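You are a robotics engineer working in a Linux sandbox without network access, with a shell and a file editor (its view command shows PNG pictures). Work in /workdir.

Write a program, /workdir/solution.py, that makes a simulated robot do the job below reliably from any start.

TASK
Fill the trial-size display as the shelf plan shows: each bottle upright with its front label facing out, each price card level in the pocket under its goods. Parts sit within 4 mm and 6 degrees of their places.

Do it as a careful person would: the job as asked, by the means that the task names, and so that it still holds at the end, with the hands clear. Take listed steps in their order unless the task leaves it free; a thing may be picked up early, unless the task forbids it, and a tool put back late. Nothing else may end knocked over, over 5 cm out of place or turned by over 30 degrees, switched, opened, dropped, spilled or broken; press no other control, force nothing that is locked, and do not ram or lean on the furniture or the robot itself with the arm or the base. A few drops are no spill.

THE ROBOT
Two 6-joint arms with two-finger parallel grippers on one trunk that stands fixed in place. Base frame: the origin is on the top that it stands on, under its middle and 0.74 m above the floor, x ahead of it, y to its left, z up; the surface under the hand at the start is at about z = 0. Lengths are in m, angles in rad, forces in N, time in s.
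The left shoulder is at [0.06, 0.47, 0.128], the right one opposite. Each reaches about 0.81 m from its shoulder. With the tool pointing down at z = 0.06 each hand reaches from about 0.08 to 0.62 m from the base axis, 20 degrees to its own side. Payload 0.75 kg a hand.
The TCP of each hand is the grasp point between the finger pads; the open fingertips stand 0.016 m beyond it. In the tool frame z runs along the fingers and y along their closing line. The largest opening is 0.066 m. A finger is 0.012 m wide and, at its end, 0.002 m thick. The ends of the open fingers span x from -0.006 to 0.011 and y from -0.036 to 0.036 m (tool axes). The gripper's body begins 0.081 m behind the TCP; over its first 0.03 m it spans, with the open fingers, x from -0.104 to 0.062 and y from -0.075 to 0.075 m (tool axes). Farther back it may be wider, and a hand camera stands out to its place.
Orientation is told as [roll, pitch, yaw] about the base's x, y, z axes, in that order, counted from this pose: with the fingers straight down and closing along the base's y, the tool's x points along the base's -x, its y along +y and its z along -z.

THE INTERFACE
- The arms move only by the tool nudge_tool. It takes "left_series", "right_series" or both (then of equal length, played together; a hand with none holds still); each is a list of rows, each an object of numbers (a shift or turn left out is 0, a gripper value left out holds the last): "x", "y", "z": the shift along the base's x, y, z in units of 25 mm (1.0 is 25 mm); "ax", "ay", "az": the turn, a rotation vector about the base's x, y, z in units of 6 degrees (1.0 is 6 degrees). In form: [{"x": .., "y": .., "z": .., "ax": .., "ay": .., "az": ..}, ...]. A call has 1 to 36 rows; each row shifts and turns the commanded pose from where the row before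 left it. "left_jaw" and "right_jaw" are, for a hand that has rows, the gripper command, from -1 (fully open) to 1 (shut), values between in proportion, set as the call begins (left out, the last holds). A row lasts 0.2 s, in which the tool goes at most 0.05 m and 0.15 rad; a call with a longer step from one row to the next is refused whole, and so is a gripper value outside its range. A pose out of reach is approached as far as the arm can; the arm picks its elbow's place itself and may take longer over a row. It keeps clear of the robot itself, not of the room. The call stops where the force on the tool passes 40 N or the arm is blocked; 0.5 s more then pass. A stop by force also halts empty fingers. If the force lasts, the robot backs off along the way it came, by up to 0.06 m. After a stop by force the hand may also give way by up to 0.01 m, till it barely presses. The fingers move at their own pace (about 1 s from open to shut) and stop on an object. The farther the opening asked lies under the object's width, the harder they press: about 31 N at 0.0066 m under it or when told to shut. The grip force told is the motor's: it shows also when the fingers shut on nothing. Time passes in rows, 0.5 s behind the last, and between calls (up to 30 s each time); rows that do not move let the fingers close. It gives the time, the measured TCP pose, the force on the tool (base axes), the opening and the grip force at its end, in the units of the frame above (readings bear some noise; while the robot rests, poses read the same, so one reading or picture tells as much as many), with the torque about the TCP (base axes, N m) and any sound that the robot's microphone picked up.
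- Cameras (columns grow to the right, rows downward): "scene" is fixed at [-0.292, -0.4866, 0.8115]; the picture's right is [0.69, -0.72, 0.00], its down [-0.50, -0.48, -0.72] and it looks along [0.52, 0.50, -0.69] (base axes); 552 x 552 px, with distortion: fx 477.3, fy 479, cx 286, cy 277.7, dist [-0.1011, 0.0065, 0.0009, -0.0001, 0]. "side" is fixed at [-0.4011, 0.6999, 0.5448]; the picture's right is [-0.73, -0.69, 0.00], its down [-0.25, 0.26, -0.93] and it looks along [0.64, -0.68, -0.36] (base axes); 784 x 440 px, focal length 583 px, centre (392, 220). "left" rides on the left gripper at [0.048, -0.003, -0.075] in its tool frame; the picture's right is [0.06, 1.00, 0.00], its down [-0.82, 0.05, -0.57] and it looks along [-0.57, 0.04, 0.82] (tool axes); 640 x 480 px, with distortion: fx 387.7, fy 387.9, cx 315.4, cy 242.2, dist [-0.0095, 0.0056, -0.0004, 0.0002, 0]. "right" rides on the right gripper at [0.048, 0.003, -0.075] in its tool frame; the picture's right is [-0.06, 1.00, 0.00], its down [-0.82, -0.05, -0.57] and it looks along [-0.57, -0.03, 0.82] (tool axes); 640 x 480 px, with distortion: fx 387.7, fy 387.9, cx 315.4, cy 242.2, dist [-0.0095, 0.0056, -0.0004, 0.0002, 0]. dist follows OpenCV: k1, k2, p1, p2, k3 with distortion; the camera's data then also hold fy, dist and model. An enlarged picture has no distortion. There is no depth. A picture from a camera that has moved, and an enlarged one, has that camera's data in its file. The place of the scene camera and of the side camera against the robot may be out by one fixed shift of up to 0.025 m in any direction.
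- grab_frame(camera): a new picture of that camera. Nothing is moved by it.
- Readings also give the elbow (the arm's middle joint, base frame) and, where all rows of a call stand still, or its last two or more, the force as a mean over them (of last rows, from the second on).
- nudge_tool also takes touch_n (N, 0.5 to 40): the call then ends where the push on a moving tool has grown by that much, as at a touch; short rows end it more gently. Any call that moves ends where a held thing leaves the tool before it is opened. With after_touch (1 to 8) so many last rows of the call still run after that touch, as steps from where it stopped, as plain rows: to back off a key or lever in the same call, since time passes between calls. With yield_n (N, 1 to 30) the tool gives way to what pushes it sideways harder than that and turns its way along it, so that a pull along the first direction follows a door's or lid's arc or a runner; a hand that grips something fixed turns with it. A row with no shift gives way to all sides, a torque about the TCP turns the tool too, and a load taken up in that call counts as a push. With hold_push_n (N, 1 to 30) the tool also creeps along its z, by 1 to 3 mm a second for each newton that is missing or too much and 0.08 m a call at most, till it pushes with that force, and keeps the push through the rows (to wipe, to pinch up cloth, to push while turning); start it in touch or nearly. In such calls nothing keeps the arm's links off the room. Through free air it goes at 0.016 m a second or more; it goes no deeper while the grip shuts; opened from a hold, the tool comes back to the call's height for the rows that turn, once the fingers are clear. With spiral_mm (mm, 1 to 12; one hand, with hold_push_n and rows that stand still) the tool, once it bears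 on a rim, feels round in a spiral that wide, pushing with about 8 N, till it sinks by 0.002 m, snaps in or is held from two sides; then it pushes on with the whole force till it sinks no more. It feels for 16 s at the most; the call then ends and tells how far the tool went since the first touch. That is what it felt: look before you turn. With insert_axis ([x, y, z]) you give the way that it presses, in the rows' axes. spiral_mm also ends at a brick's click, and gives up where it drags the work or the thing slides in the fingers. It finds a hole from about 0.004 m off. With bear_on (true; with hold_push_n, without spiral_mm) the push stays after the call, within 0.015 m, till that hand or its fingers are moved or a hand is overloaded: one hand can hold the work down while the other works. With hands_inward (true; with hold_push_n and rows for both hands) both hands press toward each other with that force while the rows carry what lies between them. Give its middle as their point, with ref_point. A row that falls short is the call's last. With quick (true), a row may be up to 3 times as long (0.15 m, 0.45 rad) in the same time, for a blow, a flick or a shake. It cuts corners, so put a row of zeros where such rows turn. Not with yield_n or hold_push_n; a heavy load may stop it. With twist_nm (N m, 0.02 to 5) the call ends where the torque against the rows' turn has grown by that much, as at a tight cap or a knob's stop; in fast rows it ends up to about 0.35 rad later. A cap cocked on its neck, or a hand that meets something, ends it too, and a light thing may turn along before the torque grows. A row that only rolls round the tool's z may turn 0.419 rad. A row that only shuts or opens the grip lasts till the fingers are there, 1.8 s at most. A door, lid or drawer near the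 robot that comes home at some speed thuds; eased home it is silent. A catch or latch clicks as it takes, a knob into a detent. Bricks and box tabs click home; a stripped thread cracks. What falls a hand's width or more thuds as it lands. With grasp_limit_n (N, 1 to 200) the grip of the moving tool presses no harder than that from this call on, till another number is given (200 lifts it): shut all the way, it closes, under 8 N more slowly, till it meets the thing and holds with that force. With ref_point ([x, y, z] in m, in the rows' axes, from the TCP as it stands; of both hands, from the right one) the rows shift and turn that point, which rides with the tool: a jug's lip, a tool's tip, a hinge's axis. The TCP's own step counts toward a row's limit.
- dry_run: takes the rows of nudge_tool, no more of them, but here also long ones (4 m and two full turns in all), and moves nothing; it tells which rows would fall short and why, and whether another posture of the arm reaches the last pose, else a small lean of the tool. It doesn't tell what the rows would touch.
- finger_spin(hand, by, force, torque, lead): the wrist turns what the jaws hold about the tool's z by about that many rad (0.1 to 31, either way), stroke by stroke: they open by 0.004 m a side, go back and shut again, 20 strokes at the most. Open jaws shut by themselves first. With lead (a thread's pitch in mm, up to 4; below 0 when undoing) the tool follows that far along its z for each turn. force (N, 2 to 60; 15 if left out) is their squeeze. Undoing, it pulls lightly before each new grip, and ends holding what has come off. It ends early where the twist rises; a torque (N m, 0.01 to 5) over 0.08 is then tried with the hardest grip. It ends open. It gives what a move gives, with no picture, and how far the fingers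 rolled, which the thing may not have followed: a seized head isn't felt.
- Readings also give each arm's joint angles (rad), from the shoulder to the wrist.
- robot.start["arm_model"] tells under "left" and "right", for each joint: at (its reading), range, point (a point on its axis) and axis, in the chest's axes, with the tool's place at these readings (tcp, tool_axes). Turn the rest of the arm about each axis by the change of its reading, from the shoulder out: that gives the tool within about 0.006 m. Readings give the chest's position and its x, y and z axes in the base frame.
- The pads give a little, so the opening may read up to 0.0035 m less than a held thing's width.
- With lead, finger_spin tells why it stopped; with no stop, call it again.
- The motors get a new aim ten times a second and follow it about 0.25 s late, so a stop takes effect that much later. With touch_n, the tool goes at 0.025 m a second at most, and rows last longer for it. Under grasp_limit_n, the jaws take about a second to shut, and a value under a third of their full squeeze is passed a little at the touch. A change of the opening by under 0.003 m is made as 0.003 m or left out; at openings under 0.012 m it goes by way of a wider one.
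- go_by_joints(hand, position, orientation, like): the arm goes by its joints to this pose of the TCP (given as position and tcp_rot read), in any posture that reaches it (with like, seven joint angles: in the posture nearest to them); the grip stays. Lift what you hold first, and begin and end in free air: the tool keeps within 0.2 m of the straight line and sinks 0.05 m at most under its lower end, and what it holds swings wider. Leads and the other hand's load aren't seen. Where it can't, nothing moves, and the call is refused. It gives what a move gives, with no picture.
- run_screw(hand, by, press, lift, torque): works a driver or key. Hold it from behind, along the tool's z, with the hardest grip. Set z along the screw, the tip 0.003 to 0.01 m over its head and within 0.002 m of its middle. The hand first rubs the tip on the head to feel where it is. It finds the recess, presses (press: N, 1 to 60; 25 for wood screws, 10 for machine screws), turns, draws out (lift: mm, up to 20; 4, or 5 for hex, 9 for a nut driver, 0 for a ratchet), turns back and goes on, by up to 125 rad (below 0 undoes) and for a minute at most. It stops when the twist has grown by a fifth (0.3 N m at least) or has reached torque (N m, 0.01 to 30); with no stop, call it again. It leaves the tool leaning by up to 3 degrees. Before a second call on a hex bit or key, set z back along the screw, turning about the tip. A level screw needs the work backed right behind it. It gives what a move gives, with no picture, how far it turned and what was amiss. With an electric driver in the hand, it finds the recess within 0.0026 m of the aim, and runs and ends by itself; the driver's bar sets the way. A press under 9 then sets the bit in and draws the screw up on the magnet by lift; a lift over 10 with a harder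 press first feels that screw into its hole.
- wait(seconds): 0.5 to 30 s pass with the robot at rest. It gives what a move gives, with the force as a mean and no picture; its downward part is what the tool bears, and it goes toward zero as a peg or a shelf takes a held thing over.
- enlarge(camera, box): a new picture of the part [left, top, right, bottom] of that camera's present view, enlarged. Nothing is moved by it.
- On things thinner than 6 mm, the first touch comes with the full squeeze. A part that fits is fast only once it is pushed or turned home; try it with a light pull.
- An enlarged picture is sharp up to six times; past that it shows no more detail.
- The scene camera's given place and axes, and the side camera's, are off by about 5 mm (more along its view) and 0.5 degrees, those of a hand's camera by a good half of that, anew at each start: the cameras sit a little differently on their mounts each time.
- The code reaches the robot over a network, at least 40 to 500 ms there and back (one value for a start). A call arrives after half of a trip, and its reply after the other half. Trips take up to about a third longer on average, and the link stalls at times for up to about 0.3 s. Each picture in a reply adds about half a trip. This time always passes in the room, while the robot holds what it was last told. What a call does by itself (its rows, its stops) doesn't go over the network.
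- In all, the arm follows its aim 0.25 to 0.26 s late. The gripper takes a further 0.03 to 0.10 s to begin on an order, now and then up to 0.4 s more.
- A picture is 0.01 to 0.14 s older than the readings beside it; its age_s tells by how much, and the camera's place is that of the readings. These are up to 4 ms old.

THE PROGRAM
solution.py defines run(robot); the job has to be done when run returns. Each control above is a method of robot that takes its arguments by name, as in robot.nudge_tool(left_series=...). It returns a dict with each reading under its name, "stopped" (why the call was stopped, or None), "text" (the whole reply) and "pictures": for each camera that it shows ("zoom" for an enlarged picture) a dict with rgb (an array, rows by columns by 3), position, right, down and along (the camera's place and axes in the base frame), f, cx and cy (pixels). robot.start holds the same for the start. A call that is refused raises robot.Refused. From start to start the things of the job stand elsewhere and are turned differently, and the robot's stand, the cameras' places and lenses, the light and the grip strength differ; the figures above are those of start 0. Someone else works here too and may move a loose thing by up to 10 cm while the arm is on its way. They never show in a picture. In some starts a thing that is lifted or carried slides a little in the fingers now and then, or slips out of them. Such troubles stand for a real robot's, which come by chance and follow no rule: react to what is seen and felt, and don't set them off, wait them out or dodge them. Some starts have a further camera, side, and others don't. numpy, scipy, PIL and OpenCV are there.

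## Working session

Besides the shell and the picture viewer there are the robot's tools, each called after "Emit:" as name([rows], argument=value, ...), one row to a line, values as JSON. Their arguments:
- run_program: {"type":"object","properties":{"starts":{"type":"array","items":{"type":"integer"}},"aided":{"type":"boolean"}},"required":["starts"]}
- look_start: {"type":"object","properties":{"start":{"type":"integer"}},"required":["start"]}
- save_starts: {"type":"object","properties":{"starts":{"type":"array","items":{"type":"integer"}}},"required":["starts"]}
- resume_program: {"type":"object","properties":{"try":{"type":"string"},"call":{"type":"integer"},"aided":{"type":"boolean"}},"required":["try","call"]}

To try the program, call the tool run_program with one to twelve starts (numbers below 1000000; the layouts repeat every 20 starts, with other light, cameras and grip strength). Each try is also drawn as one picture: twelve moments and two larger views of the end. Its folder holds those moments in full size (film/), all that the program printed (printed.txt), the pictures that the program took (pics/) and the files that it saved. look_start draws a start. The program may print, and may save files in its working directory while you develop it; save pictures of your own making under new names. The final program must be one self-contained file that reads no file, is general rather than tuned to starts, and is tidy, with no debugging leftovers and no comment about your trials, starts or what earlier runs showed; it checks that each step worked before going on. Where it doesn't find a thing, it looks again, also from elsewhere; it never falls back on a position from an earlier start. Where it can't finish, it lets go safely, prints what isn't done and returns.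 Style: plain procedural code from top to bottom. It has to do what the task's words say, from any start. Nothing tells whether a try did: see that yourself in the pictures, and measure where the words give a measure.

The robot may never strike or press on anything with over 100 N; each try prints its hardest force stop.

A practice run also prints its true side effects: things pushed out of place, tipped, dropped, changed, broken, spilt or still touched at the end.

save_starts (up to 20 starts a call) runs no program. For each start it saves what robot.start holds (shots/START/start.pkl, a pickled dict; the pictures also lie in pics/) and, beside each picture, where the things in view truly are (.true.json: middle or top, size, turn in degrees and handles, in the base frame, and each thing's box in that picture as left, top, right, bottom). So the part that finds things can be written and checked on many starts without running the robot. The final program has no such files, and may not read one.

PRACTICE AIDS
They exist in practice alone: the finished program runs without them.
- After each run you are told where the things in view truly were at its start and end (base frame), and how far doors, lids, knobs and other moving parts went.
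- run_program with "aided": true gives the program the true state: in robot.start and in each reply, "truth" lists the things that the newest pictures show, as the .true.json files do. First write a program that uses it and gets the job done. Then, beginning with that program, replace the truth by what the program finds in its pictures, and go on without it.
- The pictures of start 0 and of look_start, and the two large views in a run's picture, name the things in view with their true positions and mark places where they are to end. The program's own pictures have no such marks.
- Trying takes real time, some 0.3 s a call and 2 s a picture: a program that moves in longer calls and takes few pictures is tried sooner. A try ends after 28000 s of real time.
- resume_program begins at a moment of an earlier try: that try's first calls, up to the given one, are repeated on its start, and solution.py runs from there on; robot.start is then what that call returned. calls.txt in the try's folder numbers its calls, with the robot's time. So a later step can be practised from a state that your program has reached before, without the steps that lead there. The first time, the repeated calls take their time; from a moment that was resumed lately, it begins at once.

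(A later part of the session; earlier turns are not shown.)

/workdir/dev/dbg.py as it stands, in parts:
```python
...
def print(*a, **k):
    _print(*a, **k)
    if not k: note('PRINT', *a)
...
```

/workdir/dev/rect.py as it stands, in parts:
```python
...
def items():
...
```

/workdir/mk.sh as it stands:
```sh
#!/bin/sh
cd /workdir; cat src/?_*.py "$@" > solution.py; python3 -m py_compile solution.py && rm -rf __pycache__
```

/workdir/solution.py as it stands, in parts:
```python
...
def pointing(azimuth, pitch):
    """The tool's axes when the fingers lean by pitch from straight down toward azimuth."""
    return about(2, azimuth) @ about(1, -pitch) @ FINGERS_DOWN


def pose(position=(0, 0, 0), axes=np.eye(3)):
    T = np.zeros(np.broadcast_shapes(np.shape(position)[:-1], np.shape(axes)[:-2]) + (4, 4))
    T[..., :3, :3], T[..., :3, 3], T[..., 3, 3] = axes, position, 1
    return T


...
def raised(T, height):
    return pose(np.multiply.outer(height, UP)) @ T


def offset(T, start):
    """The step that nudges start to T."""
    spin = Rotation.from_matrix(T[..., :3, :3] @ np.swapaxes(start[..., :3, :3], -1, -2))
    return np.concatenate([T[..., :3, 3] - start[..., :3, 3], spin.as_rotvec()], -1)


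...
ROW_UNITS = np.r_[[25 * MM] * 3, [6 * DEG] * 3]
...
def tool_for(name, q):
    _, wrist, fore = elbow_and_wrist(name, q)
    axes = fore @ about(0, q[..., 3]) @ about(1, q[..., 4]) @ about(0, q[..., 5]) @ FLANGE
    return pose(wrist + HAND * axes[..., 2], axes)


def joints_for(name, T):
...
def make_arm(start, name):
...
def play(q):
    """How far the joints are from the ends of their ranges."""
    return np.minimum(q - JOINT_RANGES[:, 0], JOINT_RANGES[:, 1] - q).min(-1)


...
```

Emit:
run_program(starts=[200,205,202,203,216,217,207,209,211,214], aided=false)

```text
start 200: the program ran to its end; ended at 1934 s after 1129 calls; force stops 0; side effects: none; picture: runs/029_start200/film.png
truly, at the start (base frame, m): trial floor cleaner bottle middle [0.073, -0.242, 0.073], turned 119.0 degrees; trial floor cleaner bottle middle [0.37, 0.285, 0.073], turned 94.0 degrees; trial floor cleaner price card middle [0.202, -0.066, 0.031], turned -90.0 degrees; trial disinfectant bottle middle [0.191, 0.272, 0.066], turned 12.0 degrees; trial disinfectant bottle middle [0.458, -0.311, 0.066], turned 177.0 degrees; trial disinfectant price card middle [0.202, 0.118, 0.031], turned -90.0 degrees; trial toilet cleaner bottle middle [0.369, -0.335, 0.075], turned -107.0 degrees; trial toilet cleaner bottle middle [0.3, 0.245, 0.075], turned -74.0 degrees; trial toilet cleaner price card middle [0.202, -0.158, 0.031], turned -90.0 degrees; trial bathroom cleaner bottle middle [0.238, -0.175, 0.073], turned 92.0 degrees; trial bathroom cleaner bottle middle [0.471, 0.286, 0.073], turned -152.0 degrees; trial bathroom cleaner price card middle [0.202, 0.026, 0.031], turned -90.0 degrees; lavender tester bottle middle [0.3, -0.455, 0.046], turned -78.0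 degrees; lime tester bottle middle [0.38, -0.455, 0.046], turned -110.0 degrees; sandal tester bottle middle [0.22, -0.455, 0.046], turned -82.0 degrees; orange spray cap middle [0.295, -0.53, 0.013], turned -90.0 degrees
truly, at the end (base frame, m): trial floor cleaner bottle middle [0.33, 0.114, 0.115], turned -90.0 degrees; trial floor cleaner bottle middle [0.398, 0.115, 0.145], turned -91.0 degrees; trial floor cleaner price card middle [0.28, 0.115, 0.038], turned -90.0 degrees; trial disinfectant bottle middle [0.396, 0.025, 0.138], turned -90.0 degrees; trial disinfectant bottle middle [0.328, 0.026, 0.108], turned -91.0 degrees; trial disinfectant price card middle [0.28, 0.026, 0.038], turned -90.0 degrees; trial toilet cleaner bottle middle [0.398, -0.064, 0.147], turned -89.0 degrees; trial toilet cleaner bottle middle [0.33, -0.066, 0.117], turned -91.0 degrees; trial toilet cleaner price card middle [0.281, -0.065, 0.038], turned -90.0 degrees; trial bathroom cleaner bottle middle [0.398, -0.155, 0.145], turned -89.0 degrees; trial bathroom cleaner bottle middle [0.329, -0.154, 0.115], turned -89.0 degrees; trial bathroom cleaner price card middle [0.281, -0.154, 0.038], turned -90.0 degrees; sandal tester bottle middle [0.22, -0.455, 0.046], turned -82.0 degrees; green spray cap middle [0.235, -0.53, 0.013], turned -90.0 degrees; lavender tester bottle middle [0.3, -0.455, 0.046], turned -78.0 degrees; orange spray cap middle [0.295, -0.53, 0.013], turned -90.0 degrees

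start 205: the program ran to its end; ended at 2070 s after 1205 calls; force stops 0; side effects: none; picture: runs/029_start205/film.png
truly, at the start (base frame, m): trial floor cleaner bottle middle [0.266, -0.212, 0.073], turned -68.0 degrees; trial floor cleaner bottle middle [0.382, 0.424, 0.073], turned -113.0 degrees; trial floor cleaner price card middle [0.202, 0.084, 0.031], turned -90.0 degrees; trial disinfectant bottle middle [0.224, 0.352, 0.023], turned 18.0 degrees; trial disinfectant bottle middle [0.481, -0.186, 0.066], turned 179.0 degrees; trial disinfectant price card middle [0.202, 0.268, 0.031], turned -90.0 degrees; trial toilet cleaner bottle middle [0.391, -0.091, 0.075], turned -109.0 degrees; trial toilet cleaner bottle middle [0.285, 0.387, 0.075], turned -91.0 degrees; trial toilet cleaner price card middle [0.202, -0.008, 0.031], turned -90.0 degrees; trial bathroom cleaner bottle middle [0.322, -0.11, 0.073], turned -6.0 degrees; trial bathroom cleaner bottle middle [0.471, 0.42, 0.073], turned -14.0 degrees; trial bathroom cleaner price card middle [0.202, 0.176, 0.031], turned -90.0 degrees; shelf plan middle [0.571, 0.137, 0.133], turned -80.0 degrees; lime tester bottle middle [0.38, -0.305, 0.046], turned -110.0 degrees; lavender tester bottle middle [0.3, -0.305, 0.046], turned -78.0 degrees; sandal tester bottle middle [0.22, -0.305, 0.046], turned -82.0 degrees
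truly, at the end (base frame, m): trial floor cleaner bottle middle [0.33, 0.264, 0.115], turned -90.0 degrees; trial floor cleaner bottle middle [0.398, 0.264, 0.145], turned -90.0 degrees; trial floor cleaner price card middle [0.281, 0.265, 0.038], turned -90.0 degrees; trial disinfectant bottle middle [0.398, 0.174, 0.138], turned -91.0 degrees; trial disinfectant bottle middle [0.329, 0.175, 0.108], turned -91.0 degrees; trial disinfectant price card middle [0.28, 0.175, 0.038], turned -90.0 degrees; trial toilet cleaner bottle middle [0.329, 0.085, 0.117], turned -90.0 degrees; trial toilet cleaner bottle middle [0.398, 0.084, 0.147], turned -91.0 degrees; trial toilet cleaner price card middle [0.28, 0.084, 0.038], turned -90.0 degrees; trial bathroom cleaner bottle middle [0.398, -0.004, 0.145], turned -89.0 degrees; trial bathroom cleaner bottle middle [0.33, -0.006, 0.115], turned -90.0 degrees; trial bathroom cleaner price card middle [0.281, -0.006, 0.038], turned -90.0 degrees; tester card middle [0.201, -0.56, 0.033], turned -90.0 degrees; green spray cap middle [0.235, -0.38, 0.013], turned -90.0 degrees; sandal tester bottle middle [0.22, -0.305, 0.046], turned -82.0 degrees; orange spray cap middle [0.295, -0.38, 0.013], turned -90.0 degrees

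start 202: the program ran to its end; ended at 2018 s after 1112 calls; force stops 0; side effects: none; picture: runs/029_start202/film.png
truly, at the start (base frame, m): trial floor cleaner bottle middle [0.118, -0.145, 0.073], turned -69.0 degrees; trial floor cleaner bottle middle [0.384, 0.3, 0.073], turned -73.0 degrees; trial floor cleaner price card middle [0.202, -0.016, 0.031], turned -90.0 degrees; trial disinfectant bottle middle [0.122, 0.198, 0.066], turned 71.0 degrees; trial disinfectant bottle middle [0.525, -0.259, 0.066], turned -158.0 degrees; trial disinfectant price card middle [0.202, 0.168, 0.031], turned -90.0 degrees; trial toilet cleaner bottle middle [0.369, -0.256, 0.075], turned 44.0 degrees; trial toilet cleaner bottle middle [0.28, 0.309, 0.075], turned -96.0 degrees; trial toilet cleaner price card middle [0.202, -0.108, 0.031], turned -90.0 degrees; trial bathroom cleaner bottle middle [0.21, -0.196, 0.073], turned 78.0 degrees; trial bathroom cleaner bottle middle [0.466, 0.289, 0.073], turned -96.0 degrees; trial bathroom cleaner price card middle [0.202, 0.076, 0.031], turned -90.0 degrees; shelf plan middle [0.59, 0.03, 0.133], turned -86.0 degrees; lavender tester bottle middle [0.3, -0.405, 0.046], turned -78.0 degrees; sandal tester bottle middle [0.22, -0.405, 0.046], turned -82.0 degrees; lime tester bottle middle [0.38, -0.405, 0.046], turned -110.0 degrees
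truly, at the end (base frame, m): trial floor cleaner bottle middle [0.33, 0.165, 0.115], turned -90.0 degrees; trial floor cleaner bottle middle [0.398, 0.164, 0.145], turned -90.0 degrees; trial floor cleaner price card middle [0.281, 0.164, 0.038], turned -90.0 degrees; trial disinfectant bottle middle [0.397, 0.076, 0.138], turned -90.0 degrees; trial disinfectant bottle middle [0.328, 0.077, 0.108], turned -89.0 degrees; trial disinfectant price card middle [0.28, 0.075, 0.038], turned -90.0 degrees; trial toilet cleaner bottle middle [0.397, -0.015, 0.147], turned -90.0 degrees; trial toilet cleaner bottle middle [0.33, -0.016, 0.117], turned -91.0 degrees; trial toilet cleaner price card middle [0.28, -0.016, 0.038], turned -90.0 degrees; trial bathroom cleaner bottle middle [0.399, -0.105, 0.145], turned -91.0 degrees; trial bathroom cleaner bottle middle [0.329, -0.105, 0.115], turned -91.0 degrees; trial bathroom cleaner price card middle [0.28, -0.105, 0.038], turned -90.0 degrees; sandal tester bottle middle [0.22, -0.405, 0.046], turned -82.0 degrees; green spray cap middle [0.235, -0.48, 0.013], turned -90.0 degrees; lavender tester bottle middle [0.3, -0.405, 0.046], turned -78.0 degrees; tester card middle [0.201, -0.66, 0.033], turned -90.0 degrees
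pick: the disinfectant card is not to be seen where it was
Recovering from a mishap with the disinfectant card.

start 203: the program ran to its end; ended at 1948 s after 1048 calls; force stops 0; side effects: none; picture: runs/029_start203/film.png
truly, at the start (base frame, m): trial floor cleaner bottle middle [0.21, -0.209, 0.073], turned -57.0 degrees; trial floor cleaner bottle middle [0.386, 0.381, 0.073], turned 141.0 degrees; trial floor cleaner price card middle [0.202, 0.034, 0.031], turned -90.0 degrees; trial disinfectant bottle middle [0.078, 0.223, 0.066], turned 68.0 degrees; trial disinfectant bottle middle [0.498, -0.204, 0.066], turned 174.0 degrees; trial disinfectant price card middle [0.202, 0.218, 0.031], turned -90.0 degrees; trial toilet cleaner bottle middle [0.368, -0.222, 0.075], turned -134.0 degrees; trial toilet cleaner bottle middle [0.283, 0.34, 0.075], turned -95.0 degrees; trial toilet cleaner price card middle [0.202, -0.058, 0.031], turned -90.0 degrees; trial bathroom cleaner bottle middle [0.246, -0.114, 0.073], turned 74.0 degrees; trial bathroom cleaner bottle middle [0.471, 0.371, 0.073], turned -157.0 degrees; trial bathroom cleaner price card middle [0.202, 0.126, 0.031], turned -90.0 degrees; lavender tester bottle middle [0.3, -0.355, 0.046], turned -78.0 degrees; shelf plan middle [0.569, 0.086, 0.133], turned -90.0 degrees; lime tester bottle middle [0.38, -0.355, 0.046], turned -110.0 degrees; sandal tester bottle middle [0.22, -0.355, 0.046], turned -82.0 degrees
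truly, at the end (base frame, m): trial floor cleaner bottle middle [0.33, 0.215, 0.115], turned -90.0 degrees; trial floor cleaner bottle middle [0.399, 0.215, 0.145], turned -90.0 degrees; trial floor cleaner price card middle [0.28, 0.215, 0.038], turned -90.0 degrees; trial disinfectant bottle middle [0.398, 0.124, 0.138], turned -91.0 degrees; trial disinfectant bottle middle [0.329, 0.124, 0.108], turned -91.0 degrees; trial disinfectant price card middle [0.281, 0.125, 0.038], turned -90.0 degrees; trial toilet cleaner bottle middle [0.329, 0.035, 0.117], turned -90.0 degrees; trial toilet cleaner bottle middle [0.399, 0.035, 0.147], turned -90.0 degrees; trial toilet cleaner price card middle [0.28, 0.034, 0.038], turned -90.0 degrees; trial bathroom cleaner bottle middle [0.4, -0.053, 0.145], turned -90.0 degrees; trial bathroom cleaner bottle middle [0.33, -0.055, 0.115], turned -90.0 degrees; trial bathroom cleaner price card middle [0.28, -0.056, 0.038], turned -90.0 degrees; tester card middle [0.201, -0.61, 0.033], turned -90.0 degrees; sandal tester bottle middle [0.22, -0.355, 0.046], turned -82.0 degrees; green spray cap middle [0.235, -0.43, 0.013], turned -90.0 degrees; orange spray cap middle [0.295, -0.43, 0.013], turned -90.0 degrees
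pick: the disinfectant bottle is not to be seen where it was
Recovering from a mishap with the disinfectant bottle.

start 216: the program ran to its end; ended at 1924 s after 1038 calls; force stops 0; side effects: none; picture: runs/029_start216/film.png
truly, at the start (base frame, m): trial floor cleaner bottle middle [0.127, -0.253, 0.073], turned -41.0 degrees; trial floor cleaner bottle middle [0.38, 0.245, 0.073], turned 75.0 degrees; trial floor cleaner price card middle [0.202, -0.066, 0.031], turned -90.0 degrees; trial disinfectant bottle middle [0.109, 0.161, 0.066], turned 42.0 degrees; trial disinfectant bottle middle [0.522, -0.294, 0.066], turned -156.0 degrees; trial disinfectant price card middle [0.202, 0.118, 0.031], turned -90.0 degrees; trial toilet cleaner bottle middle [0.369, -0.278, 0.075], turned -136.0 degrees; trial toilet cleaner bottle middle [0.295, 0.231, 0.075], turned 33.0 degrees; trial toilet cleaner price card middle [0.202, -0.158, 0.031], turned -90.0 degrees; trial bathroom cleaner bottle middle [0.256, -0.305, 0.073], turned 45.0 degrees; trial bathroom cleaner bottle middle [0.502, 0.28, 0.073], turned -136.0 degrees; trial bathroom cleaner price card middle [0.202, 0.026, 0.031], turned -90.0 degrees; lavender tester bottle middle [0.3, -0.455, 0.046], turned -78.0 degrees; sandal tester bottle middle [0.22, -0.455, 0.046], turned -82.0 degrees; lime tester bottle middle [0.38, -0.455, 0.046], turned -110.0 degrees; orange spray cap middle [0.295, -0.53, 0.013], turned -90.0 degrees
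truly, at the end (base frame, m): trial floor cleaner bottle middle [0.329, 0.114, 0.115], turned -90.0 degrees; trial floor cleaner bottle middle [0.397, 0.114, 0.145], turned -91.0 degrees; trial floor cleaner price card middle [0.28, 0.115, 0.038], turned -90.0 degrees; trial disinfectant bottle middle [0.397, 0.027, 0.138], turned -90.0 degrees; trial disinfectant bottle middle [0.329, 0.026, 0.108], turned -90.0 degrees; trial disinfectant price card middle [0.281, 0.025, 0.038], turned -90.0 degrees; trial toilet cleaner bottle middle [0.397, -0.065, 0.147], turned -89.0 degrees; trial toilet cleaner bottle middle [0.33, -0.065, 0.117], turned -90.0 degrees; trial toilet cleaner price card middle [0.28, -0.066, 0.038], turned -90.0 degrees; trial bathroom cleaner bottle middle [0.398, -0.154, 0.145], turned -90.0 degrees; trial bathroom cleaner bottle middle [0.33, -0.154, 0.115], turned -90.0 degrees; trial bathroom cleaner price card middle [0.28, -0.155, 0.038], turned -90.0 degrees; sandal tester bottle middle [0.22, -0.455, 0.046], turned -82.0 degrees; green spray cap middle [0.235, -0.53, 0.013], turned -90.0 degrees; lavender tester bottle middle [0.3, -0.455, 0.046], turned -78.0 degrees; orange spray cap middle [0.295, -0.53, 0.013], turned -90.0 degrees
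pick: the left arm stopped: stopped in row 8 (left hand): the held thing left the tool; the commanded pose is now the measured one
Recovering from a mishap with the bathroom cleaner bottle.

start 217: the program ran to its end; ended at 2160 s after 1114 calls; force stops 0; side effects: none; picture: runs/029_start217/film.png
truly, at the start (base frame, m): trial floor cleaner bottle middle [0.145, -0.008, 0.073], turned -59.0 degrees; trial floor cleaner bottle middle [0.389, 0.417, 0.073], turned -126.0 degrees; trial floor cleaner price card middle [0.202, 0.134, 0.031], turned -90.0 degrees; trial disinfectant bottle middle [0.23, 0.439, 0.023], turned 151.0 degrees; trial disinfectant bottle middle [0.541, -0.087, 0.066], turned 97.0 degrees; trial disinfectant price card middle [0.202, 0.318, 0.031], turned -90.0 degrees; trial toilet cleaner bottle middle [0.37, -0.131, 0.075], turned -106.0 degrees; trial toilet cleaner bottle middle [0.307, 0.452, 0.075], turned 100.0 degrees; trial toilet cleaner price card middle [0.202, 0.042, 0.031], turned -90.0 degrees; trial bathroom cleaner bottle middle [0.278, -0.041, 0.073], turned 103.0 degrees; trial bathroom cleaner bottle middle [0.499, 0.476, 0.073], turned -136.0 degrees; trial bathroom cleaner price card middle [0.202, 0.226, 0.031], turned -90.0 degrees; lavender tester bottle middle [0.3, -0.255, 0.046], turned -78.0 degrees; sandal tester bottle middle [0.22, -0.255, 0.046], turned -82.0 degrees; lime tester bottle middle [0.38, -0.255, 0.046], turned -110.0 degrees; shelf plan middle [0.56, 0.185, 0.133], turned -95.0 degrees
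truly, at the end (base frame, m): trial floor cleaner bottle middle [0.33, 0.315, 0.115], turned -90.0 degrees; trial floor cleaner bottle middle [0.397, 0.315, 0.145], turned -90.0 degrees; trial floor cleaner price card middle [0.281, 0.315, 0.038], turned -90.0 degrees; trial disinfectant bottle middle [0.398, 0.224, 0.138], turned -91.0 degrees; trial disinfectant bottle middle [0.329, 0.224, 0.108], turned -92.0 degrees; trial disinfectant price card middle [0.281, 0.224, 0.038], turned -90.0 degrees; trial toilet cleaner bottle middle [0.33, 0.134, 0.117], turned -90.0 degrees; trial toilet cleaner bottle middle [0.396, 0.134, 0.147], turned -91.0 degrees; trial toilet cleaner price card middle [0.281, 0.134, 0.038], turned -90.0 degrees; trial bathroom cleaner bottle middle [0.33, 0.045, 0.115], turned -90.0 degrees; trial bathroom cleaner bottle middle [0.396, 0.044, 0.145], turned -90.0 degrees; trial bathroom cleaner price card middle [0.28, 0.045, 0.038], turned -90.0 degrees; tester card middle [0.201, -0.51, 0.033], turned -90.0 degrees; green spray cap middle [0.235, -0.33, 0.013], turned -90.0 degrees; green scent cartridge middle [0.24, -0.7, 0.026], turned -90.0 degrees; sandal tester bottle middle [0.22, -0.255, 0.046], turned -82.0 degrees
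pick: the left arm stopped: out of reach
Recovering from a mishap with the disinfectant bottle.
pick: the left arm stopped: out of reach
Recovering from a mishap with the disinfectant bottle.
pick: the bathroom cleaner bottle is not where it was
Recovering from a mishap with the bathroom cleaner bottle.

start 207: the program ran to its end; ended at 1843 s after 986 calls; force stops 0; side effects: none; picture: runs/029_start207/film.png
truly, at the start (base frame, m): trial floor cleaner bottle middle [0.166, -0.202, 0.073], turned -82.0 degrees; trial floor cleaner bottle middle [0.361, 0.336, 0.073], turned 104.0 degrees; trial floor cleaner price card middle [0.202, 0.034, 0.031], turned -90.0 degrees; trial disinfectant bottle middle [0.251, 0.22, 0.066], turned 42.0 degrees; trial disinfectant bottle middle [0.459, -0.224, 0.066], turned 165.0 degrees; trial disinfectant price card middle [0.202, 0.218, 0.031], turned -90.0 degrees; trial toilet cleaner bottle middle [0.374, -0.206, 0.075], turned -146.0 degrees; trial toilet cleaner bottle middle [0.284, 0.368, 0.075], turned -81.0 degrees; trial toilet cleaner price card middle [0.202, -0.058, 0.031], turned -90.0 degrees; trial bathroom cleaner bottle middle [0.244, -0.193, 0.073], turned 83.0 degrees; trial bathroom cleaner bottle middle [0.486, 0.391, 0.073], turned -154.0 degrees; trial bathroom cleaner price card middle [0.202, 0.126, 0.031], turned -90.0 degrees; lime tester bottle middle [0.38, -0.355, 0.046], turned -110.0 degrees; lavender tester bottle middle [0.3, -0.355, 0.046], turned -78.0 degrees; sandal tester bottle middle [0.22, -0.355, 0.046], turned -82.0 degrees; purple spray cap middle [0.355, -0.43, 0.013], turned -90.0 degrees
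truly, at the end (base frame, m): trial floor cleaner bottle middle [0.33, 0.215, 0.115], turned -90.0 degrees; trial floor cleaner bottle middle [0.398, 0.215, 0.145], turned -91.0 degrees; trial floor cleaner price card middle [0.281, 0.216, 0.038], turned -90.0 degrees; trial disinfectant bottle middle [0.398, 0.125, 0.138], turned -91.0 degrees; trial disinfectant bottle middle [0.328, 0.125, 0.108], turned -91.0 degrees; trial disinfectant price card middle [0.281, 0.125, 0.038], turned -90.0 degrees; trial toilet cleaner bottle middle [0.331, 0.035, 0.117], turned -90.0 degrees; trial toilet cleaner bottle middle [0.397, 0.035, 0.147], turned -91.0 degrees; trial toilet cleaner price card middle [0.28, 0.035, 0.038], turned -90.0 degrees; trial bathroom cleaner bottle middle [0.397, -0.054, 0.145], turned -91.0 degrees; trial bathroom cleaner bottle middle [0.33, -0.055, 0.115], turned -90.0 degrees; trial bathroom cleaner price card middle [0.281, -0.054, 0.038], turned -90.0 degrees; tester card middle [0.201, -0.61, 0.033], turned -90.0 degrees; green spray cap middle [0.235, -0.43, 0.013], turned -90.0 degrees; sandal tester bottle middle [0.22, -0.355, 0.046], turned -82.0 degrees; orange spray cap middle [0.295, -0.43, 0.013], turned -90.0 degrees

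start 209: the program ran to its end; ended at 1899 s after 1083 calls; force stops 0; side effects: none; picture: runs/029_start209/film.png
truly, at the start (base frame, m): trial floor cleaner bottle middle [0.153, -0.223, 0.073], turned 18.0 degrees; trial floor cleaner bottle middle [0.372, 0.355, 0.073], turned 72.0 degrees; trial floor cleaner price card middle [0.202, 0.034, 0.031], turned -90.0 degrees; trial disinfectant bottle middle [0.214, 0.391, 0.066], turned 106.0 degrees; trial disinfectant bottle middle [0.499, -0.22, 0.066], turned -163.0 degrees; trial disinfectant price card middle [0.202, 0.218, 0.031], turned -90.0 degrees; trial toilet cleaner bottle middle [0.367, -0.165, 0.075], turned -86.0 degrees; trial toilet cleaner bottle middle [0.302, 0.413, 0.075], turned 80.0 degrees; trial toilet cleaner price card middle [0.202, -0.058, 0.031], turned -90.0 degrees; trial bathroom cleaner bottle middle [0.306, -0.199, 0.073], turned 114.0 degrees; trial bathroom cleaner bottle middle [0.529, 0.373, 0.073], turned -114.0 degrees; trial bathroom cleaner price card middle [0.202, 0.126, 0.031], turned -90.0 degrees; lavender tester bottle middle [0.3, -0.355, 0.046], turned -78.0 degrees; lime tester bottle middle [0.38, -0.355, 0.046], turned -110.0 degrees; sandal tester bottle middle [0.22, -0.355, 0.046], turned -82.0 degrees; shelf plan middle [0.56, 0.082, 0.133], turned -97.0 degrees
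truly, at the end (base frame, m): trial floor cleaner bottle middle [0.33, 0.215, 0.115], turned -90.0 degrees; trial floor cleaner bottle middle [0.398, 0.215, 0.145], turned -91.0 degrees; trial floor cleaner price card middle [0.281, 0.215, 0.038], turned -90.0 degrees; trial disinfectant bottle middle [0.397, 0.124, 0.138], turned -90.0 degrees; trial disinfectant bottle middle [0.329, 0.125, 0.108], turned -91.0 degrees; trial disinfectant price card middle [0.28, 0.125, 0.038], turned -90.0 degrees; trial toilet cleaner bottle middle [0.33, 0.034, 0.117], turned -91.0 degrees; trial toilet cleaner bottle middle [0.397, 0.036, 0.147], turned -90.0 degrees; trial toilet cleaner price card middle [0.281, 0.035, 0.038], turned -90.0 degrees; trial bathroom cleaner bottle middle [0.398, -0.055, 0.145], turned -90.0 degrees; trial bathroom cleaner bottle middle [0.33, -0.056, 0.115], turned -90.0 degrees; trial bathroom cleaner price card middle [0.28, -0.056, 0.038], turned -90.0 degrees; tester card middle [0.201, -0.61, 0.033], turned -90.0 degrees; green spray cap middle [0.235, -0.43, 0.013], turned -90.0 degrees; sandal tester bottle middle [0.22, -0.355, 0.046], turned -82.0 degrees; orange spray cap middle [0.295, -0.43, 0.013], turned -90.0 degrees

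start 211: the program ran to its end; ended at 3140 s after 1387 calls; force stops 0; side effects: none; picture: runs/029_start211/film.png
truly, at the start (base frame, m): trial floor cleaner bottle middle [0.202, -0.206, 0.073], turned 10.0 degrees; trial floor cleaner bottle middle [0.373, 0.388, 0.073], turned 95.0 degrees; trial floor cleaner price card middle [0.202, 0.034, 0.031], turned -90.0 degrees; trial disinfectant bottle middle [0.252, 0.302, 0.066], turned 174.0 degrees; trial disinfectant bottle middle [0.485, -0.206, 0.066], turned 176.0 degrees; trial disinfectant price card middle [0.202, 0.218, 0.031], turned -90.0 degrees; trial toilet cleaner bottle middle [0.373, -0.21, 0.075], turned -104.0 degrees; trial toilet cleaner bottle middle [0.308, 0.388, 0.075], turned -74.0 degrees; trial toilet cleaner price card middle [0.202, -0.058, 0.031], turned -90.0 degrees; trial bathroom cleaner bottle middle [0.294, -0.218, 0.073], turned 85.0 degrees; trial bathroom cleaner bottle middle [0.499, 0.389, 0.073], turned -121.0 degrees; trial bathroom cleaner price card middle [0.202, 0.126, 0.031], turned -90.0 degrees; lime tester bottle middle [0.38, -0.355, 0.046], turned -110.0 degrees; lavender tester bottle middle [0.3, -0.355, 0.046], turned -78.0 degrees; shelf plan middle [0.565, 0.08, 0.133], turned -90.0 degrees; sandal tester bottle middle [0.22, -0.355, 0.046], turned -82.0 degrees
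truly, at the end (base frame, m): trial floor cleaner bottle middle [0.329, 0.214, 0.115], turned -90.0 degrees; trial floor cleaner bottle middle [0.397, 0.214, 0.145], turned -91.0 degrees; trial floor cleaner price card middle [0.281, 0.215, 0.038], turned -90.0 degrees; trial disinfectant bottle middle [0.227, 0.391, 0.023], turned -167.0 degrees; trial disinfectant bottle middle [0.485, -0.206, 0.066], turned 176.0 degrees; trial disinfectant price card middle [0.281, 0.125, 0.038], turned -90.0 degrees; trial toilet cleaner bottle middle [0.33, 0.034, 0.117], turned -89.0 degrees; trial toilet cleaner bottle middle [0.398, 0.036, 0.147], turned -90.0 degrees; trial toilet cleaner price card middle [0.281, 0.036, 0.038], turned -90.0 degrees; trial bathroom cleaner bottle middle [0.397, -0.055, 0.145], turned -89.0 degrees; trial bathroom cleaner bottle middle [0.329, -0.056, 0.115], turned -90.0 degrees; trial bathroom cleaner price card middle [0.28, -0.055, 0.038], turned -90.0 degrees; tester card middle [0.201, -0.61, 0.033], turned -90.0 degrees; sandal tester bottle middle [0.22, -0.355, 0.046], turned -82.0 degrees; green spray cap middle [0.235, -0.43, 0.013], turned -90.0 degrees; orange spray cap middle [0.295, -0.43, 0.013], turned -90.0 degrees
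now the measured one
Recovering from a mishap with the disinfectant bottle.
pick: the left arm stopped: out of reach
Recovering from a mishap with the disinfectant bottle.
pick: the left arm stopped: out of reach
Recovering from a mishap with the disinfectant bottle.
pick: the left arm stopped: out of reach
Recovering from a mishap with the disinfectant bottle.
pick: the left arm stopped: out of reach
Recovering from a mishap with the disinfectant bottle.
pick: the left arm stopped: out of reach
Recovering from a mishap with the disinfectant bottle.
pick: the left arm stopped: out of reach
Recovering from a mishap with the disinfectant bottle.
pick: the left arm stopped: out of reach
Recovering from a mishap with the disinfectant bottle.
pick: the left arm stopped: out of reach
Recovering from a mishap with the disinfectant bottle.
pick: the left arm stopped: out of reach
Recovering from a mishap with the disinfectant bottle.
pick: the left arm stopped: out of reach
Recovering from a mishap with the disinfectant bottle.
pick: the left arm stopped: out of reach
Recovering from a mishap with the disinfectant bottle.
pick: the left arm stopped: out of reach
Recovering from a mishap with the disinfectant bottle.
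pick: the left arm stopped: out of reach
Recovering from a mishap with the disinfectant bottle.
pick: the left arm stopped: out of reach
Recovering from a mishap with the disinfectant bottle.
pick: the left arm stopped: out of reach
Recovering from a mishap with the disinfectant bottle.
pick: the left arm stopped: out of reach
Recovering from a mishap with the disinfectant bottle.
pick: the left arm stopped: out of reach
Recovering from a mishap with the disinfectant bottle.
pick: the left arm stopped: out of reach
Recovering from a mishap with the disinfectant bottle.
pick: the left arm stopped: out of reach
Recovering from a mishap with the disinfectant bottle.
pick: the left arm stopped: out of reach
Recovering from a mishap with the disinfectant bottle.
pick: the left arm stopped: out of reach
Recovering from a mishap with the disinfectant bottle.
pick: the left arm stopped: out of reach
Recovering from a mishap with the disinfectant bottle.
pick: the left arm stopped: out of reach
Recovering from a mishap with the disinfectant bottle.
pick: the bathroom cleaner bottle is not where it was
Recovering from a mishap with the bathroom cleaner bottle.
Not done: the disinfectant bottle in the back row.
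Not done: the disinfectant bottle in the front row.

start 214: the program ran to its end; ended at 1895 s after 943 calls; force stops 0; side effects: none; picture: runs/029_start214/film.png
truly, at the start (base frame, m): trial floor cleaner bottle middle [0.19, -0.21, 0.073], turned -31.0 degrees; trial floor cleaner bottle middle [0.384, 0.349, 0.073], turned 83.0 degrees; trial floor cleaner price card middle [0.202, 0.034, 0.031], turned -90.0 degrees; trial disinfectant bottle middle [0.11, 0.232, 0.066], turned 98.0 degrees; trial disinfectant bottle middle [0.467, -0.217, 0.066], turned 176.0 degrees; trial disinfectant price card middle [0.202, 0.218, 0.031], turned -90.0 degrees; trial toilet cleaner bottle middle [0.382, -0.198, 0.075], turned 83.0 degrees; trial toilet cleaner bottle middle [0.316, 0.404, 0.075], turned -67.0 degrees; trial toilet cleaner price card middle [0.202, -0.058, 0.031], turned -90.0 degrees; trial bathroom cleaner bottle middle [0.294, -0.202, 0.073], turned 43.0 degrees; trial bathroom cleaner bottle middle [0.47, 0.355, 0.073], turned -105.0 degrees; trial bathroom cleaner price card middle [0.202, 0.126, 0.031], turned -90.0 degrees; lavender tester bottle middle [0.3, -0.355, 0.046], turned -78.0 degrees; lime tester bottle middle [0.38, -0.355, 0.046], turned -110.0 degrees; sandal tester bottle middle [0.22, -0.355, 0.046], turned -82.0 degrees; purple spray cap middle [0.355, -0.43, 0.013], turned -90.0 degrees
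truly, at the end (base frame, m): trial floor cleaner bottle middle [0.329, 0.214, 0.115], turned -90.0 degrees; trial floor cleaner bottle middle [0.397, 0.215, 0.145], turned -90.0 degrees; trial floor cleaner price card middle [0.28, 0.215, 0.038], turned -90.0 degrees; trial disinfectant bottle middle [0.398, 0.124, 0.138], turned -90.0 degrees; trial disinfectant bottle middle [0.329, 0.125, 0.108], turned -90.0 degrees; trial disinfectant price card middle [0.28, 0.125, 0.038], turned -90.0 degrees; trial toilet cleaner bottle middle [0.329, 0.035, 0.117], turned -89.0 degrees; trial toilet cleaner bottle middle [0.396, 0.036, 0.147], turned -90.0 degrees; trial toilet cleaner price card middle [0.281, 0.036, 0.038], turned -90.0 degrees; trial bathroom cleaner bottle middle [0.397, -0.056, 0.145], turned -89.0 degrees; trial bathroom cleaner bottle middle [0.33, -0.055, 0.115], turned -90.0 degrees; trial bathroom cleaner price card middle [0.281, -0.055, 0.038], turned -90.0 degrees; tester card middle [0.201, -0.61, 0.033], turned -90.0 degrees; green spray cap middle [0.235, -0.43, 0.013], turned -90.0 degrees; sandal tester bottle middle [0.22, -0.355, 0.046], turned -82.0 degrees; orange spray cap middle [0.295, -0.43, 0.013], turned -90.0 degrees
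```

```bash
cd /workdir; head -5 runs/029_start211/printed.txt | cut -c1-200; wc -l runs/029_start211/calls.txt; head -70 runs/029_start211/calls.txt | cut -c1-200 | tail -30; grep -c . runs/029_start211/printed.txt; grep -i -m8 "reach\|left the" runs/029_start211/calls.txt | cut -c1-300
```

```text
deliver: the left arm stopped: stopped in row 6 (left hand): the held thing left the tool; the commanded pose is now the measured one
Recovering from a mishap with the disinfectant bottle.
pick: the left arm stopped: out of reach
Recovering from a mishap with the disinfectant bottle.
pick: the left arm stopped: out of reach
1387 runs/029_start211/calls.txt
41 163.6 s nudge_tool
42 167.4 s nudge_tool
43 168.9 s wait
44 169.4 s grab_frame
45 175.9 s nudge_tool
46 180.7 s nudge_tool
47 184.9 s nudge_tool
48 186.4 s wait
49 186.9 s grab_frame
50 190.1 s nudge_tool
51 196.9 s nudge_tool
52 203.2 s nudge_tool
53 206.2 s nudge_tool
54 207.7 s wait
55 208.4 s enlarge
56 212.7 s nudge_tool
57 219.0 s nudge_tool
58 220.6 s nudge_tool
59 228.8 s nudge_tool
60 230.0 s nudge_tool
61 232.4 s nudge_tool
62 233.9 s wait
63 234.4 s grab_frame
64 235.2 s enlarge
65 238.3 s nudge_tool
66 241.3 s nudge_tool
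67 244.1 s nudge_tool
68 246.5 s nudge_tool
69 248.3 s nudge_tool
70 251.9 s nudge_tool
52
```

View /workdir/runs/029_start211/film.png

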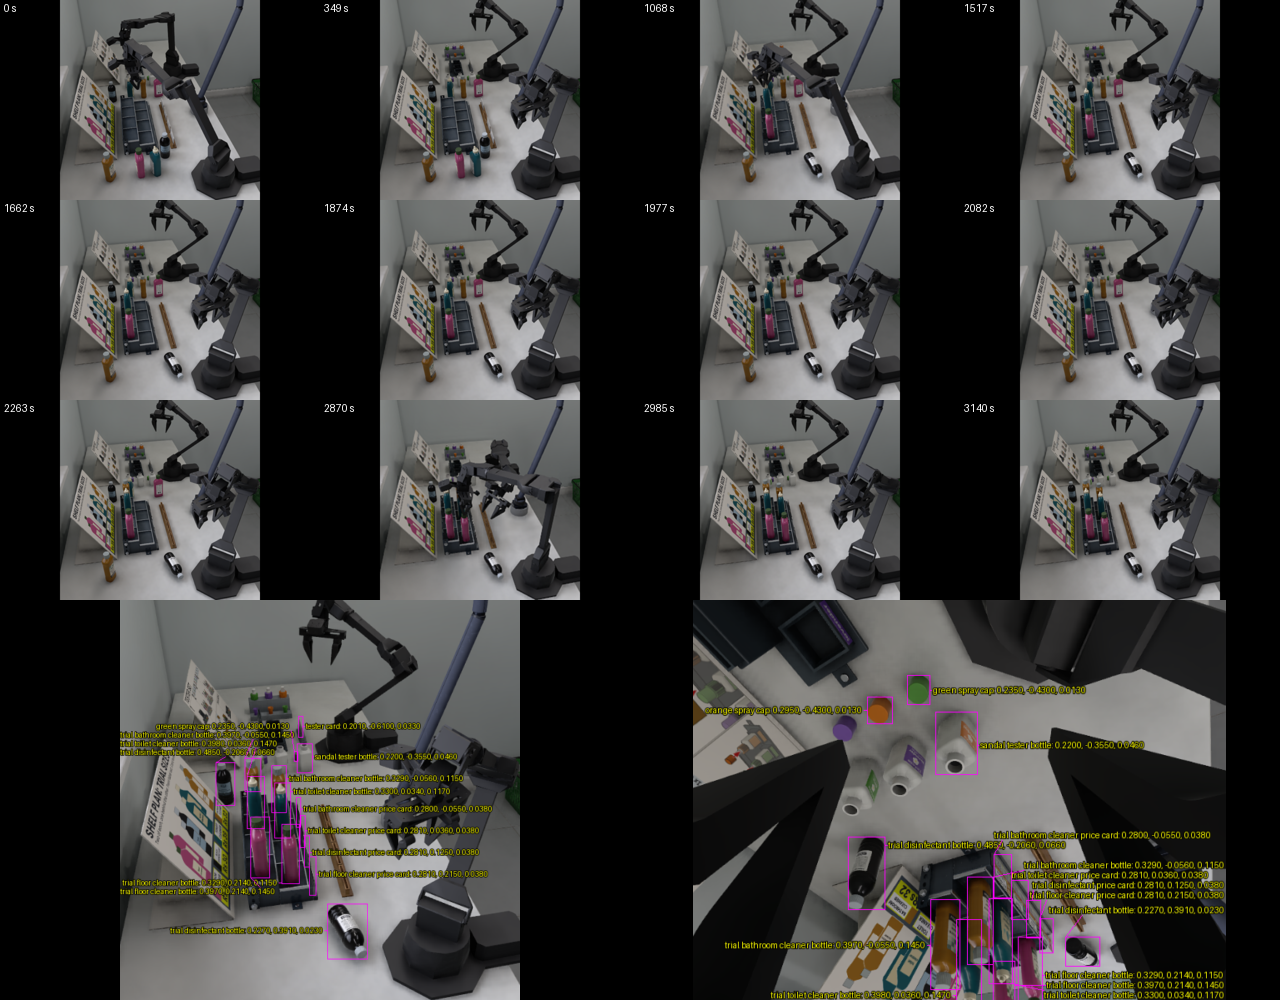

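```bash
cd /workdir; cp solution.py solution_v1_9of10.py; cat > dev/probe.py <<'E'


import pickle
def run(robot):
    start = robot.start
    arm = make_arm(start, 'left'); out = []
    R = np.random.default_rng(int(abs(start['right_position'][0]) * 1e6) + int(start['pictures']['scene']['f'] * 100))
    def rows_to(poses):
        last, rows = arm.aim, []
        for T in poses:
            rows.append(dict(zip(('x', 'y', 'z', 'ax', 'ay', 'az'), map(float, offset(T, last) / ROW_UNITS)))); last = T
        return rows
    while len(out) < 900:
        r, a = R.uniform(.1, .3), R.uniform(-1.9, .6)
        T = pose((.06 + r * np.cos(a), .47 + r * np.sin(a), R.uniform(.015, .14)), pointing(R.uniform(-np.pi, np.pi), R.uniform(-1.1, 1.1)))
        q = joints_for('left', T)
        if play(q) < -.02: continue
        up = joints_for('left', raised(T, .12))
        if play(up) < -.02: continue
        poses = list(tool_for('left', np.linspace(arm.q, up, 9)[1:])) + list(raised(T, np.linspace(.12, 0, 25)[1:]))
        try: reply = robot.dry_run(left_series=rows_to(poses))
        except Exception as e: out.append((T, poses, str(e))); continue
        out.append((T, poses, {k: v for k, v in reply.items() if k != 'pictures'}))
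    pickle.dump(out, open('probe.pkl', 'wb'))
    for o in out[:6]: print(o[2])
E
./mk.sh dev/probe.py
```

```text
(no output)
```

Emit:
run_program(starts=[11,17], aided=true)

```text
start 11: the program ran to its end; ended at 66 s after 900 calls; force stops 0; side effects: none; picture: runs/030_start11/film.png
truly, at the start (base frame, m): trial floor cleaner bottle middle [0.202, -0.206, 0.073], turned 10.0 degrees; trial floor cleaner bottle middle [0.373, 0.388, 0.073], turned 95.0 degrees; trial floor cleaner price card middle [0.202, 0.034, 0.031], turned -90.0 degrees; trial disinfectant bottle middle [0.252, 0.302, 0.066], turned 174.0 degrees; trial disinfectant bottle middle [0.485, -0.206, 0.066], turned 176.0 degrees; trial disinfectant price card middle [0.202, 0.218, 0.031], turned -90.0 degrees; trial toilet cleaner bottle middle [0.373, -0.21, 0.075], turned -104.0 degrees; trial toilet cleaner bottle middle [0.308, 0.388, 0.075], turned -74.0 degrees; trial toilet cleaner price card middle [0.202, -0.058, 0.031], turned -90.0 degrees; trial bathroom cleaner bottle middle [0.294, -0.218, 0.073], turned 85.0 degrees; trial bathroom cleaner bottle middle [0.499, 0.389, 0.073], turned -121.0 degrees; trial bathroom cleaner price card middle [0.202, 0.126, 0.031], turned -90.0 degrees; lavender tester bottle middle [0.3, -0.355, 0.046], turned -78.0 degrees; lime tester bottle middle [0.38, -0.355, 0.046], turned -110.0 degrees; sandal tester bottle middle [0.22, -0.355, 0.046], turned -82.0 degrees; shelf plan middle [0.565, 0.08, 0.133], turned -90.0 degrees
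truly, at the end (base frame, m): trial floor cleaner bottle middle [0.202, -0.206, 0.073], turned 10.0 degrees; trial floor cleaner bottle middle [0.373, 0.388, 0.073], turned 95.0 degrees; trial floor cleaner price card middle [0.202, 0.034, 0.031], turned -90.0 degrees; trial disinfectant bottle middle [0.252, 0.302, 0.066], turned 174.0 degrees; trial disinfectant bottle middle [0.485, -0.206, 0.066], turned 176.0 degrees; trial disinfectant price card middle [0.202, 0.218, 0.031], turned -90.0 degrees; trial toilet cleaner bottle middle [0.373, -0.21, 0.075], turned -104.0 degrees; trial toilet cleaner bottle middle [0.308, 0.388, 0.075], turned -74.0 degrees; trial toilet cleaner price card middle [0.202, -0.058, 0.031], turned -90.0 degrees; trial bathroom cleaner bottle middle [0.294, -0.218, 0.073], turned 85.0 degrees; trial bathroom cleaner bottle middle [0.499, 0.389, 0.073], turned -121.0 degrees; trial bathroom cleaner price card middle [0.202, 0.126, 0.031], turned -90.0 degrees; lavender tester bottle middle [0.3, -0.355, 0.046], turned -78.0 degrees; lime tester bottle middle [0.38, -0.355, 0.046], turned -110.0 degrees; sandal tester bottle middle [0.22, -0.355, 0.046], turned -82.0 degrees; shelf plan middle [0.565, 0.08, 0.133], turned -90.0 degrees
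'trial floor cleaner bottle', 'centre': [0.202, -0.206, 0.073], 'size': [0.056, 0.034, 0.146], 'yaw': 10.0, 'tilt': 0, 'foot_top_z': [0.0, 0.146]}, {'name': 'trial floor cleaner bottle', 'centre': [0.373, 0.388, 0.073], 'size': [0.056, 0.034, 0.146], 'yaw': 95.0, 'tilt': 0, 'foot_top_z': [0.0, 0.146]}, {'name': 'trial floor cleaner price card', 'centre': [0.202, 0.034, 0.031], 'size': [0.078, 0.001, 0.051], 'yaw': -90.0, 'tilt': 2, 'foot_top_z': [0.005, 0.056]}, {'name': 'trial disinfectant bottle', 'centre': [0.252, 0.302, 0.066], 'size': [0.045, 0.045, 0.132], 'yaw': 174.0, 'tilt': 0, 'foot_top_z': [0.0, 0.132]}, {'name': 'trial disinfectant bottle', 'centre': [0.485, -0.206, 0.066], 'size': [0.045, 0.045, 0.132], 'yaw': 176.0, 'tilt': 0, 'foot_top_z': [0.0, 0.132]}, {'name': 'trial disinfectant price card', 'centre': [0.202, 0.218, 0.031], 'size': [0.078, 0.001, 0.051], 'yaw': -90.0, 'tilt': 2, 'foot_top_z': [0.005, 0.056]}, {'name': 'trial toilet cleaner bottle', 'centre': [0.373, -0.21, 0.075], 'size': [0.064, 0.036, 0.15], 'yaw': -104.0, 'tilt': 0, 'foot_top_z': [0.0, 0.15]}, {'name': 'trial toilet cleaner bottle', 'centre': [0.308, 0.388, 0.075], 'size': [0.064, 0.036, 0.15], 'yaw': -74.0, 'tilt': 0, 'foot_top_z': [0.0, 0.15]}, {'name': 'trial toilet cleaner price card', 'centre': [0.202, -0.058, 0.031], 'size': [0.078, 0.001, 0.051], 'yaw': -90.0, 'tilt': 2, 'foot_top_z': [0.005, 0.056]}, {'name': 'trial bathroom cleaner bottle', 'centre': [0.294, -0.218, 0.073], 'size': [0.049, 0.035, 0.146], 'yaw': 85.0, 'tilt': 0, 'foot_top_z': [0.0, 0.146]}, {'name': 'trial bathroom cleaner bottle', 'centre': [0.499, 0.389, 0.073], 'size': [0.049, 0.035, 0.146], 'yaw': -121.0, 'tilt': 0, 'foot_top_z': [0.0, 0.146]}, {'name': 'trial bathroom cleaner price card', 'centre': [0.202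, 0.126, 0.031], 'size': [0.078, 0.001, 0.051], 'yaw': -90.0, 'tilt': 2, 'foot_top_z': [0.005, 0.056]}, {'name': 'lavender tester bottle', 'centre': [0.3, -0.355, 0.046], 'size': [0.041, 0.041, 0.092], 'yaw': -78.0, 'tilt': 0, 'foot_top_z': [0.0, 0.092]}, {'name': 'lime tester bottle', 'centre': [0.38, -0.355, 0.046], 'size': [0.041, 0.041, 0.092], 'yaw': -110.0, 'tilt': 0, 'foot_top_z': [0.0, 0.092]}, {'name': 'sandal tester bottle', 'centre': [0.22, -0.355, 0.046], 'size': [0.041, 0.041, 0.092], 'yaw': -82.0, 'tilt': 0, 'foot_top_z': [0.0, 0.092]}, {'name': 'shelf plan', 'centre': [0.565, 0.08, 0.133], 'size': [0.42, 0.193, 0.265], 'yaw': -90.0, 'tilt': 0, 'foot_top_z': [0.0, 0.265]}]}

start 17: the program ran to its end; ended at 277 s after 900 calls; force stops 0; side effects: none; picture: runs/030_start17/film.png
truly, at the start (base frame, m): trial floor cleaner bottle middle [0.145, -0.008, 0.073], turned -59.0 degrees; trial floor cleaner bottle middle [0.389, 0.417, 0.073], turned -126.0 degrees; trial floor cleaner price card middle [0.202, 0.134, 0.031], turned -90.0 degrees; trial disinfectant bottle middle [0.23, 0.439, 0.023], turned 151.0 degrees; trial disinfectant bottle middle [0.541, -0.087, 0.066], turned 97.0 degrees; trial disinfectant price card middle [0.202, 0.318, 0.031], turned -90.0 degrees; trial toilet cleaner bottle middle [0.37, -0.131, 0.075], turned -106.0 degrees; trial toilet cleaner bottle middle [0.307, 0.452, 0.075], turned 100.0 degrees; trial toilet cleaner price card middle [0.202, 0.042, 0.031], turned -90.0 degrees; trial bathroom cleaner bottle middle [0.278, -0.041, 0.073], turned 103.0 degrees; trial bathroom cleaner bottle middle [0.499, 0.476, 0.073], turned -136.0 degrees; trial bathroom cleaner price card middle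 [0.202, 0.226, 0.031], turned -90.0 degrees; lavender tester bottle middle [0.3, -0.255, 0.046], turned -78.0 degrees; sandal tester bottle middle [0.22, -0.255, 0.046], turned -82.0 degrees; lime tester bottle middle [0.38, -0.255, 0.046], turned -110.0 degrees; shelf plan middle [0.56, 0.185, 0.133], turned -95.0 degrees
truly, at the end (base frame, m): trial floor cleaner bottle middle [0.145, -0.008, 0.073], turned -59.0 degrees; trial floor cleaner bottle middle [0.389, 0.417, 0.073], turned -126.0 degrees; trial floor cleaner price card middle [0.202, 0.134, 0.031], turned -90.0 degrees; trial disinfectant bottle middle [0.23, 0.439, 0.023], turned 151.0 degrees; trial disinfectant bottle middle [0.541, -0.087, 0.066], turned 97.0 degrees; trial disinfectant price card middle [0.202, 0.318, 0.031], turned -90.0 degrees; trial toilet cleaner bottle middle [0.37, -0.131, 0.075], turned -106.0 degrees; trial toilet cleaner bottle middle [0.307, 0.452, 0.075], turned 100.0 degrees; trial toilet cleaner price card middle [0.202, 0.042, 0.031], turned -90.0 degrees; trial bathroom cleaner bottle middle [0.278, -0.041, 0.073], turned 103.0 degrees; trial bathroom cleaner bottle middle [0.499, 0.476, 0.073], turned -136.0 degrees; trial bathroom cleaner price card middle [0.202, 0.226, 0.031], turned -90.0 degrees; lavender tester bottle middle [0.3, -0.255, 0.046], turned -78.0 degrees; sandal tester bottle middle [0.22, -0.255, 0.046], turned -82.0 degrees; lime tester bottle middle [0.38, -0.255, 0.046], turned -110.0 degrees; shelf plan middle [0.56, 0.185, 0.133], turned -95.0 degrees
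l floor cleaner bottle', 'centre': [0.145, -0.008, 0.073], 'size': [0.056, 0.034, 0.146], 'yaw': -59.0, 'tilt': 0, 'foot_top_z': [0.0, 0.146]}, {'name': 'trial floor cleaner bottle', 'centre': [0.389, 0.417, 0.073], 'size': [0.056, 0.034, 0.146], 'yaw': -126.0, 'tilt': 0, 'foot_top_z': [0.0, 0.146]}, {'name': 'trial floor cleaner price card', 'centre': [0.202, 0.134, 0.031], 'size': [0.078, 0.001, 0.051], 'yaw': -90.0, 'tilt': 2, 'foot_top_z': [0.005, 0.056]}, {'name': 'trial disinfectant bottle', 'centre': [0.23, 0.439, 0.023], 'size': [0.045, 0.045, 0.132], 'yaw': 151.0, 'tilt': 90, 'foot_top_z': [-0.005, 0.051]}, {'name': 'trial disinfectant bottle', 'centre': [0.541, -0.087, 0.066], 'size': [0.045, 0.045, 0.132], 'yaw': 97.0, 'tilt': 0, 'foot_top_z': [0.0, 0.132]}, {'name': 'trial disinfectant price card', 'centre': [0.202, 0.318, 0.031], 'size': [0.078, 0.001, 0.051], 'yaw': -90.0, 'tilt': 2, 'foot_top_z': [0.005, 0.056]}, {'name': 'trial toilet cleaner bottle', 'centre': [0.37, -0.131, 0.075], 'size': [0.064, 0.036, 0.15], 'yaw': -106.0, 'tilt': 0, 'foot_top_z': [0.0, 0.15]}, {'name': 'trial toilet cleaner bottle', 'centre': [0.307, 0.452, 0.075], 'size': [0.064, 0.036, 0.15], 'yaw': 100.0, 'tilt': 0, 'foot_top_z': [0.0, 0.15]}, {'name': 'trial toilet cleaner price card', 'centre': [0.202, 0.042, 0.031], 'size': [0.078, 0.001, 0.051], 'yaw': -90.0, 'tilt': 2, 'foot_top_z': [0.005, 0.056]}, {'name': 'trial bathroom cleaner bottle', 'centre': [0.278, -0.041, 0.073], 'size': [0.049, 0.035, 0.146], 'yaw': 103.0, 'tilt': 0, 'foot_top_z': [0.0, 0.146]}, {'name': 'trial bathroom cleaner bottle', 'centre': [0.499, 0.476, 0.073], 'size': [0.049, 0.035, 0.146], 'yaw': -136.0, 'tilt': 0, 'foot_top_z': [0.0, 0.146]}, {'name': 'trial bathroom cleaner price card', 'centre': [0.202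, 0.226, 0.031], 'size': [0.078, 0.001, 0.051], 'yaw': -90.0, 'tilt': 2, 'foot_top_z': [0.005, 0.056]}, {'name': 'lavender tester bottle', 'centre': [0.3, -0.255, 0.046], 'size': [0.041, 0.041, 0.092], 'yaw': -78.0, 'tilt': 0, 'foot_top_z': [0.0, 0.092]}, {'name': 'sandal tester bottle', 'centre': [0.22, -0.255, 0.046], 'size': [0.041, 0.041, 0.092], 'yaw': -82.0, 'tilt': 0, 'foot_top_z': [0.0, 0.092]}, {'name': 'lime tester bottle', 'centre': [0.38, -0.255, 0.046], 'size': [0.041, 0.041, 0.092], 'yaw': -110.0, 'tilt': 0, 'foot_top_z': [0.0, 0.092]}, {'name': 'shelf plan', 'centre': [0.56, 0.185, 0.133], 'size': [0.42, 0.193, 0.265], 'yaw': -95.0, 'tilt': 0, 'foot_top_z': [0.0, 0.265]}]}
```

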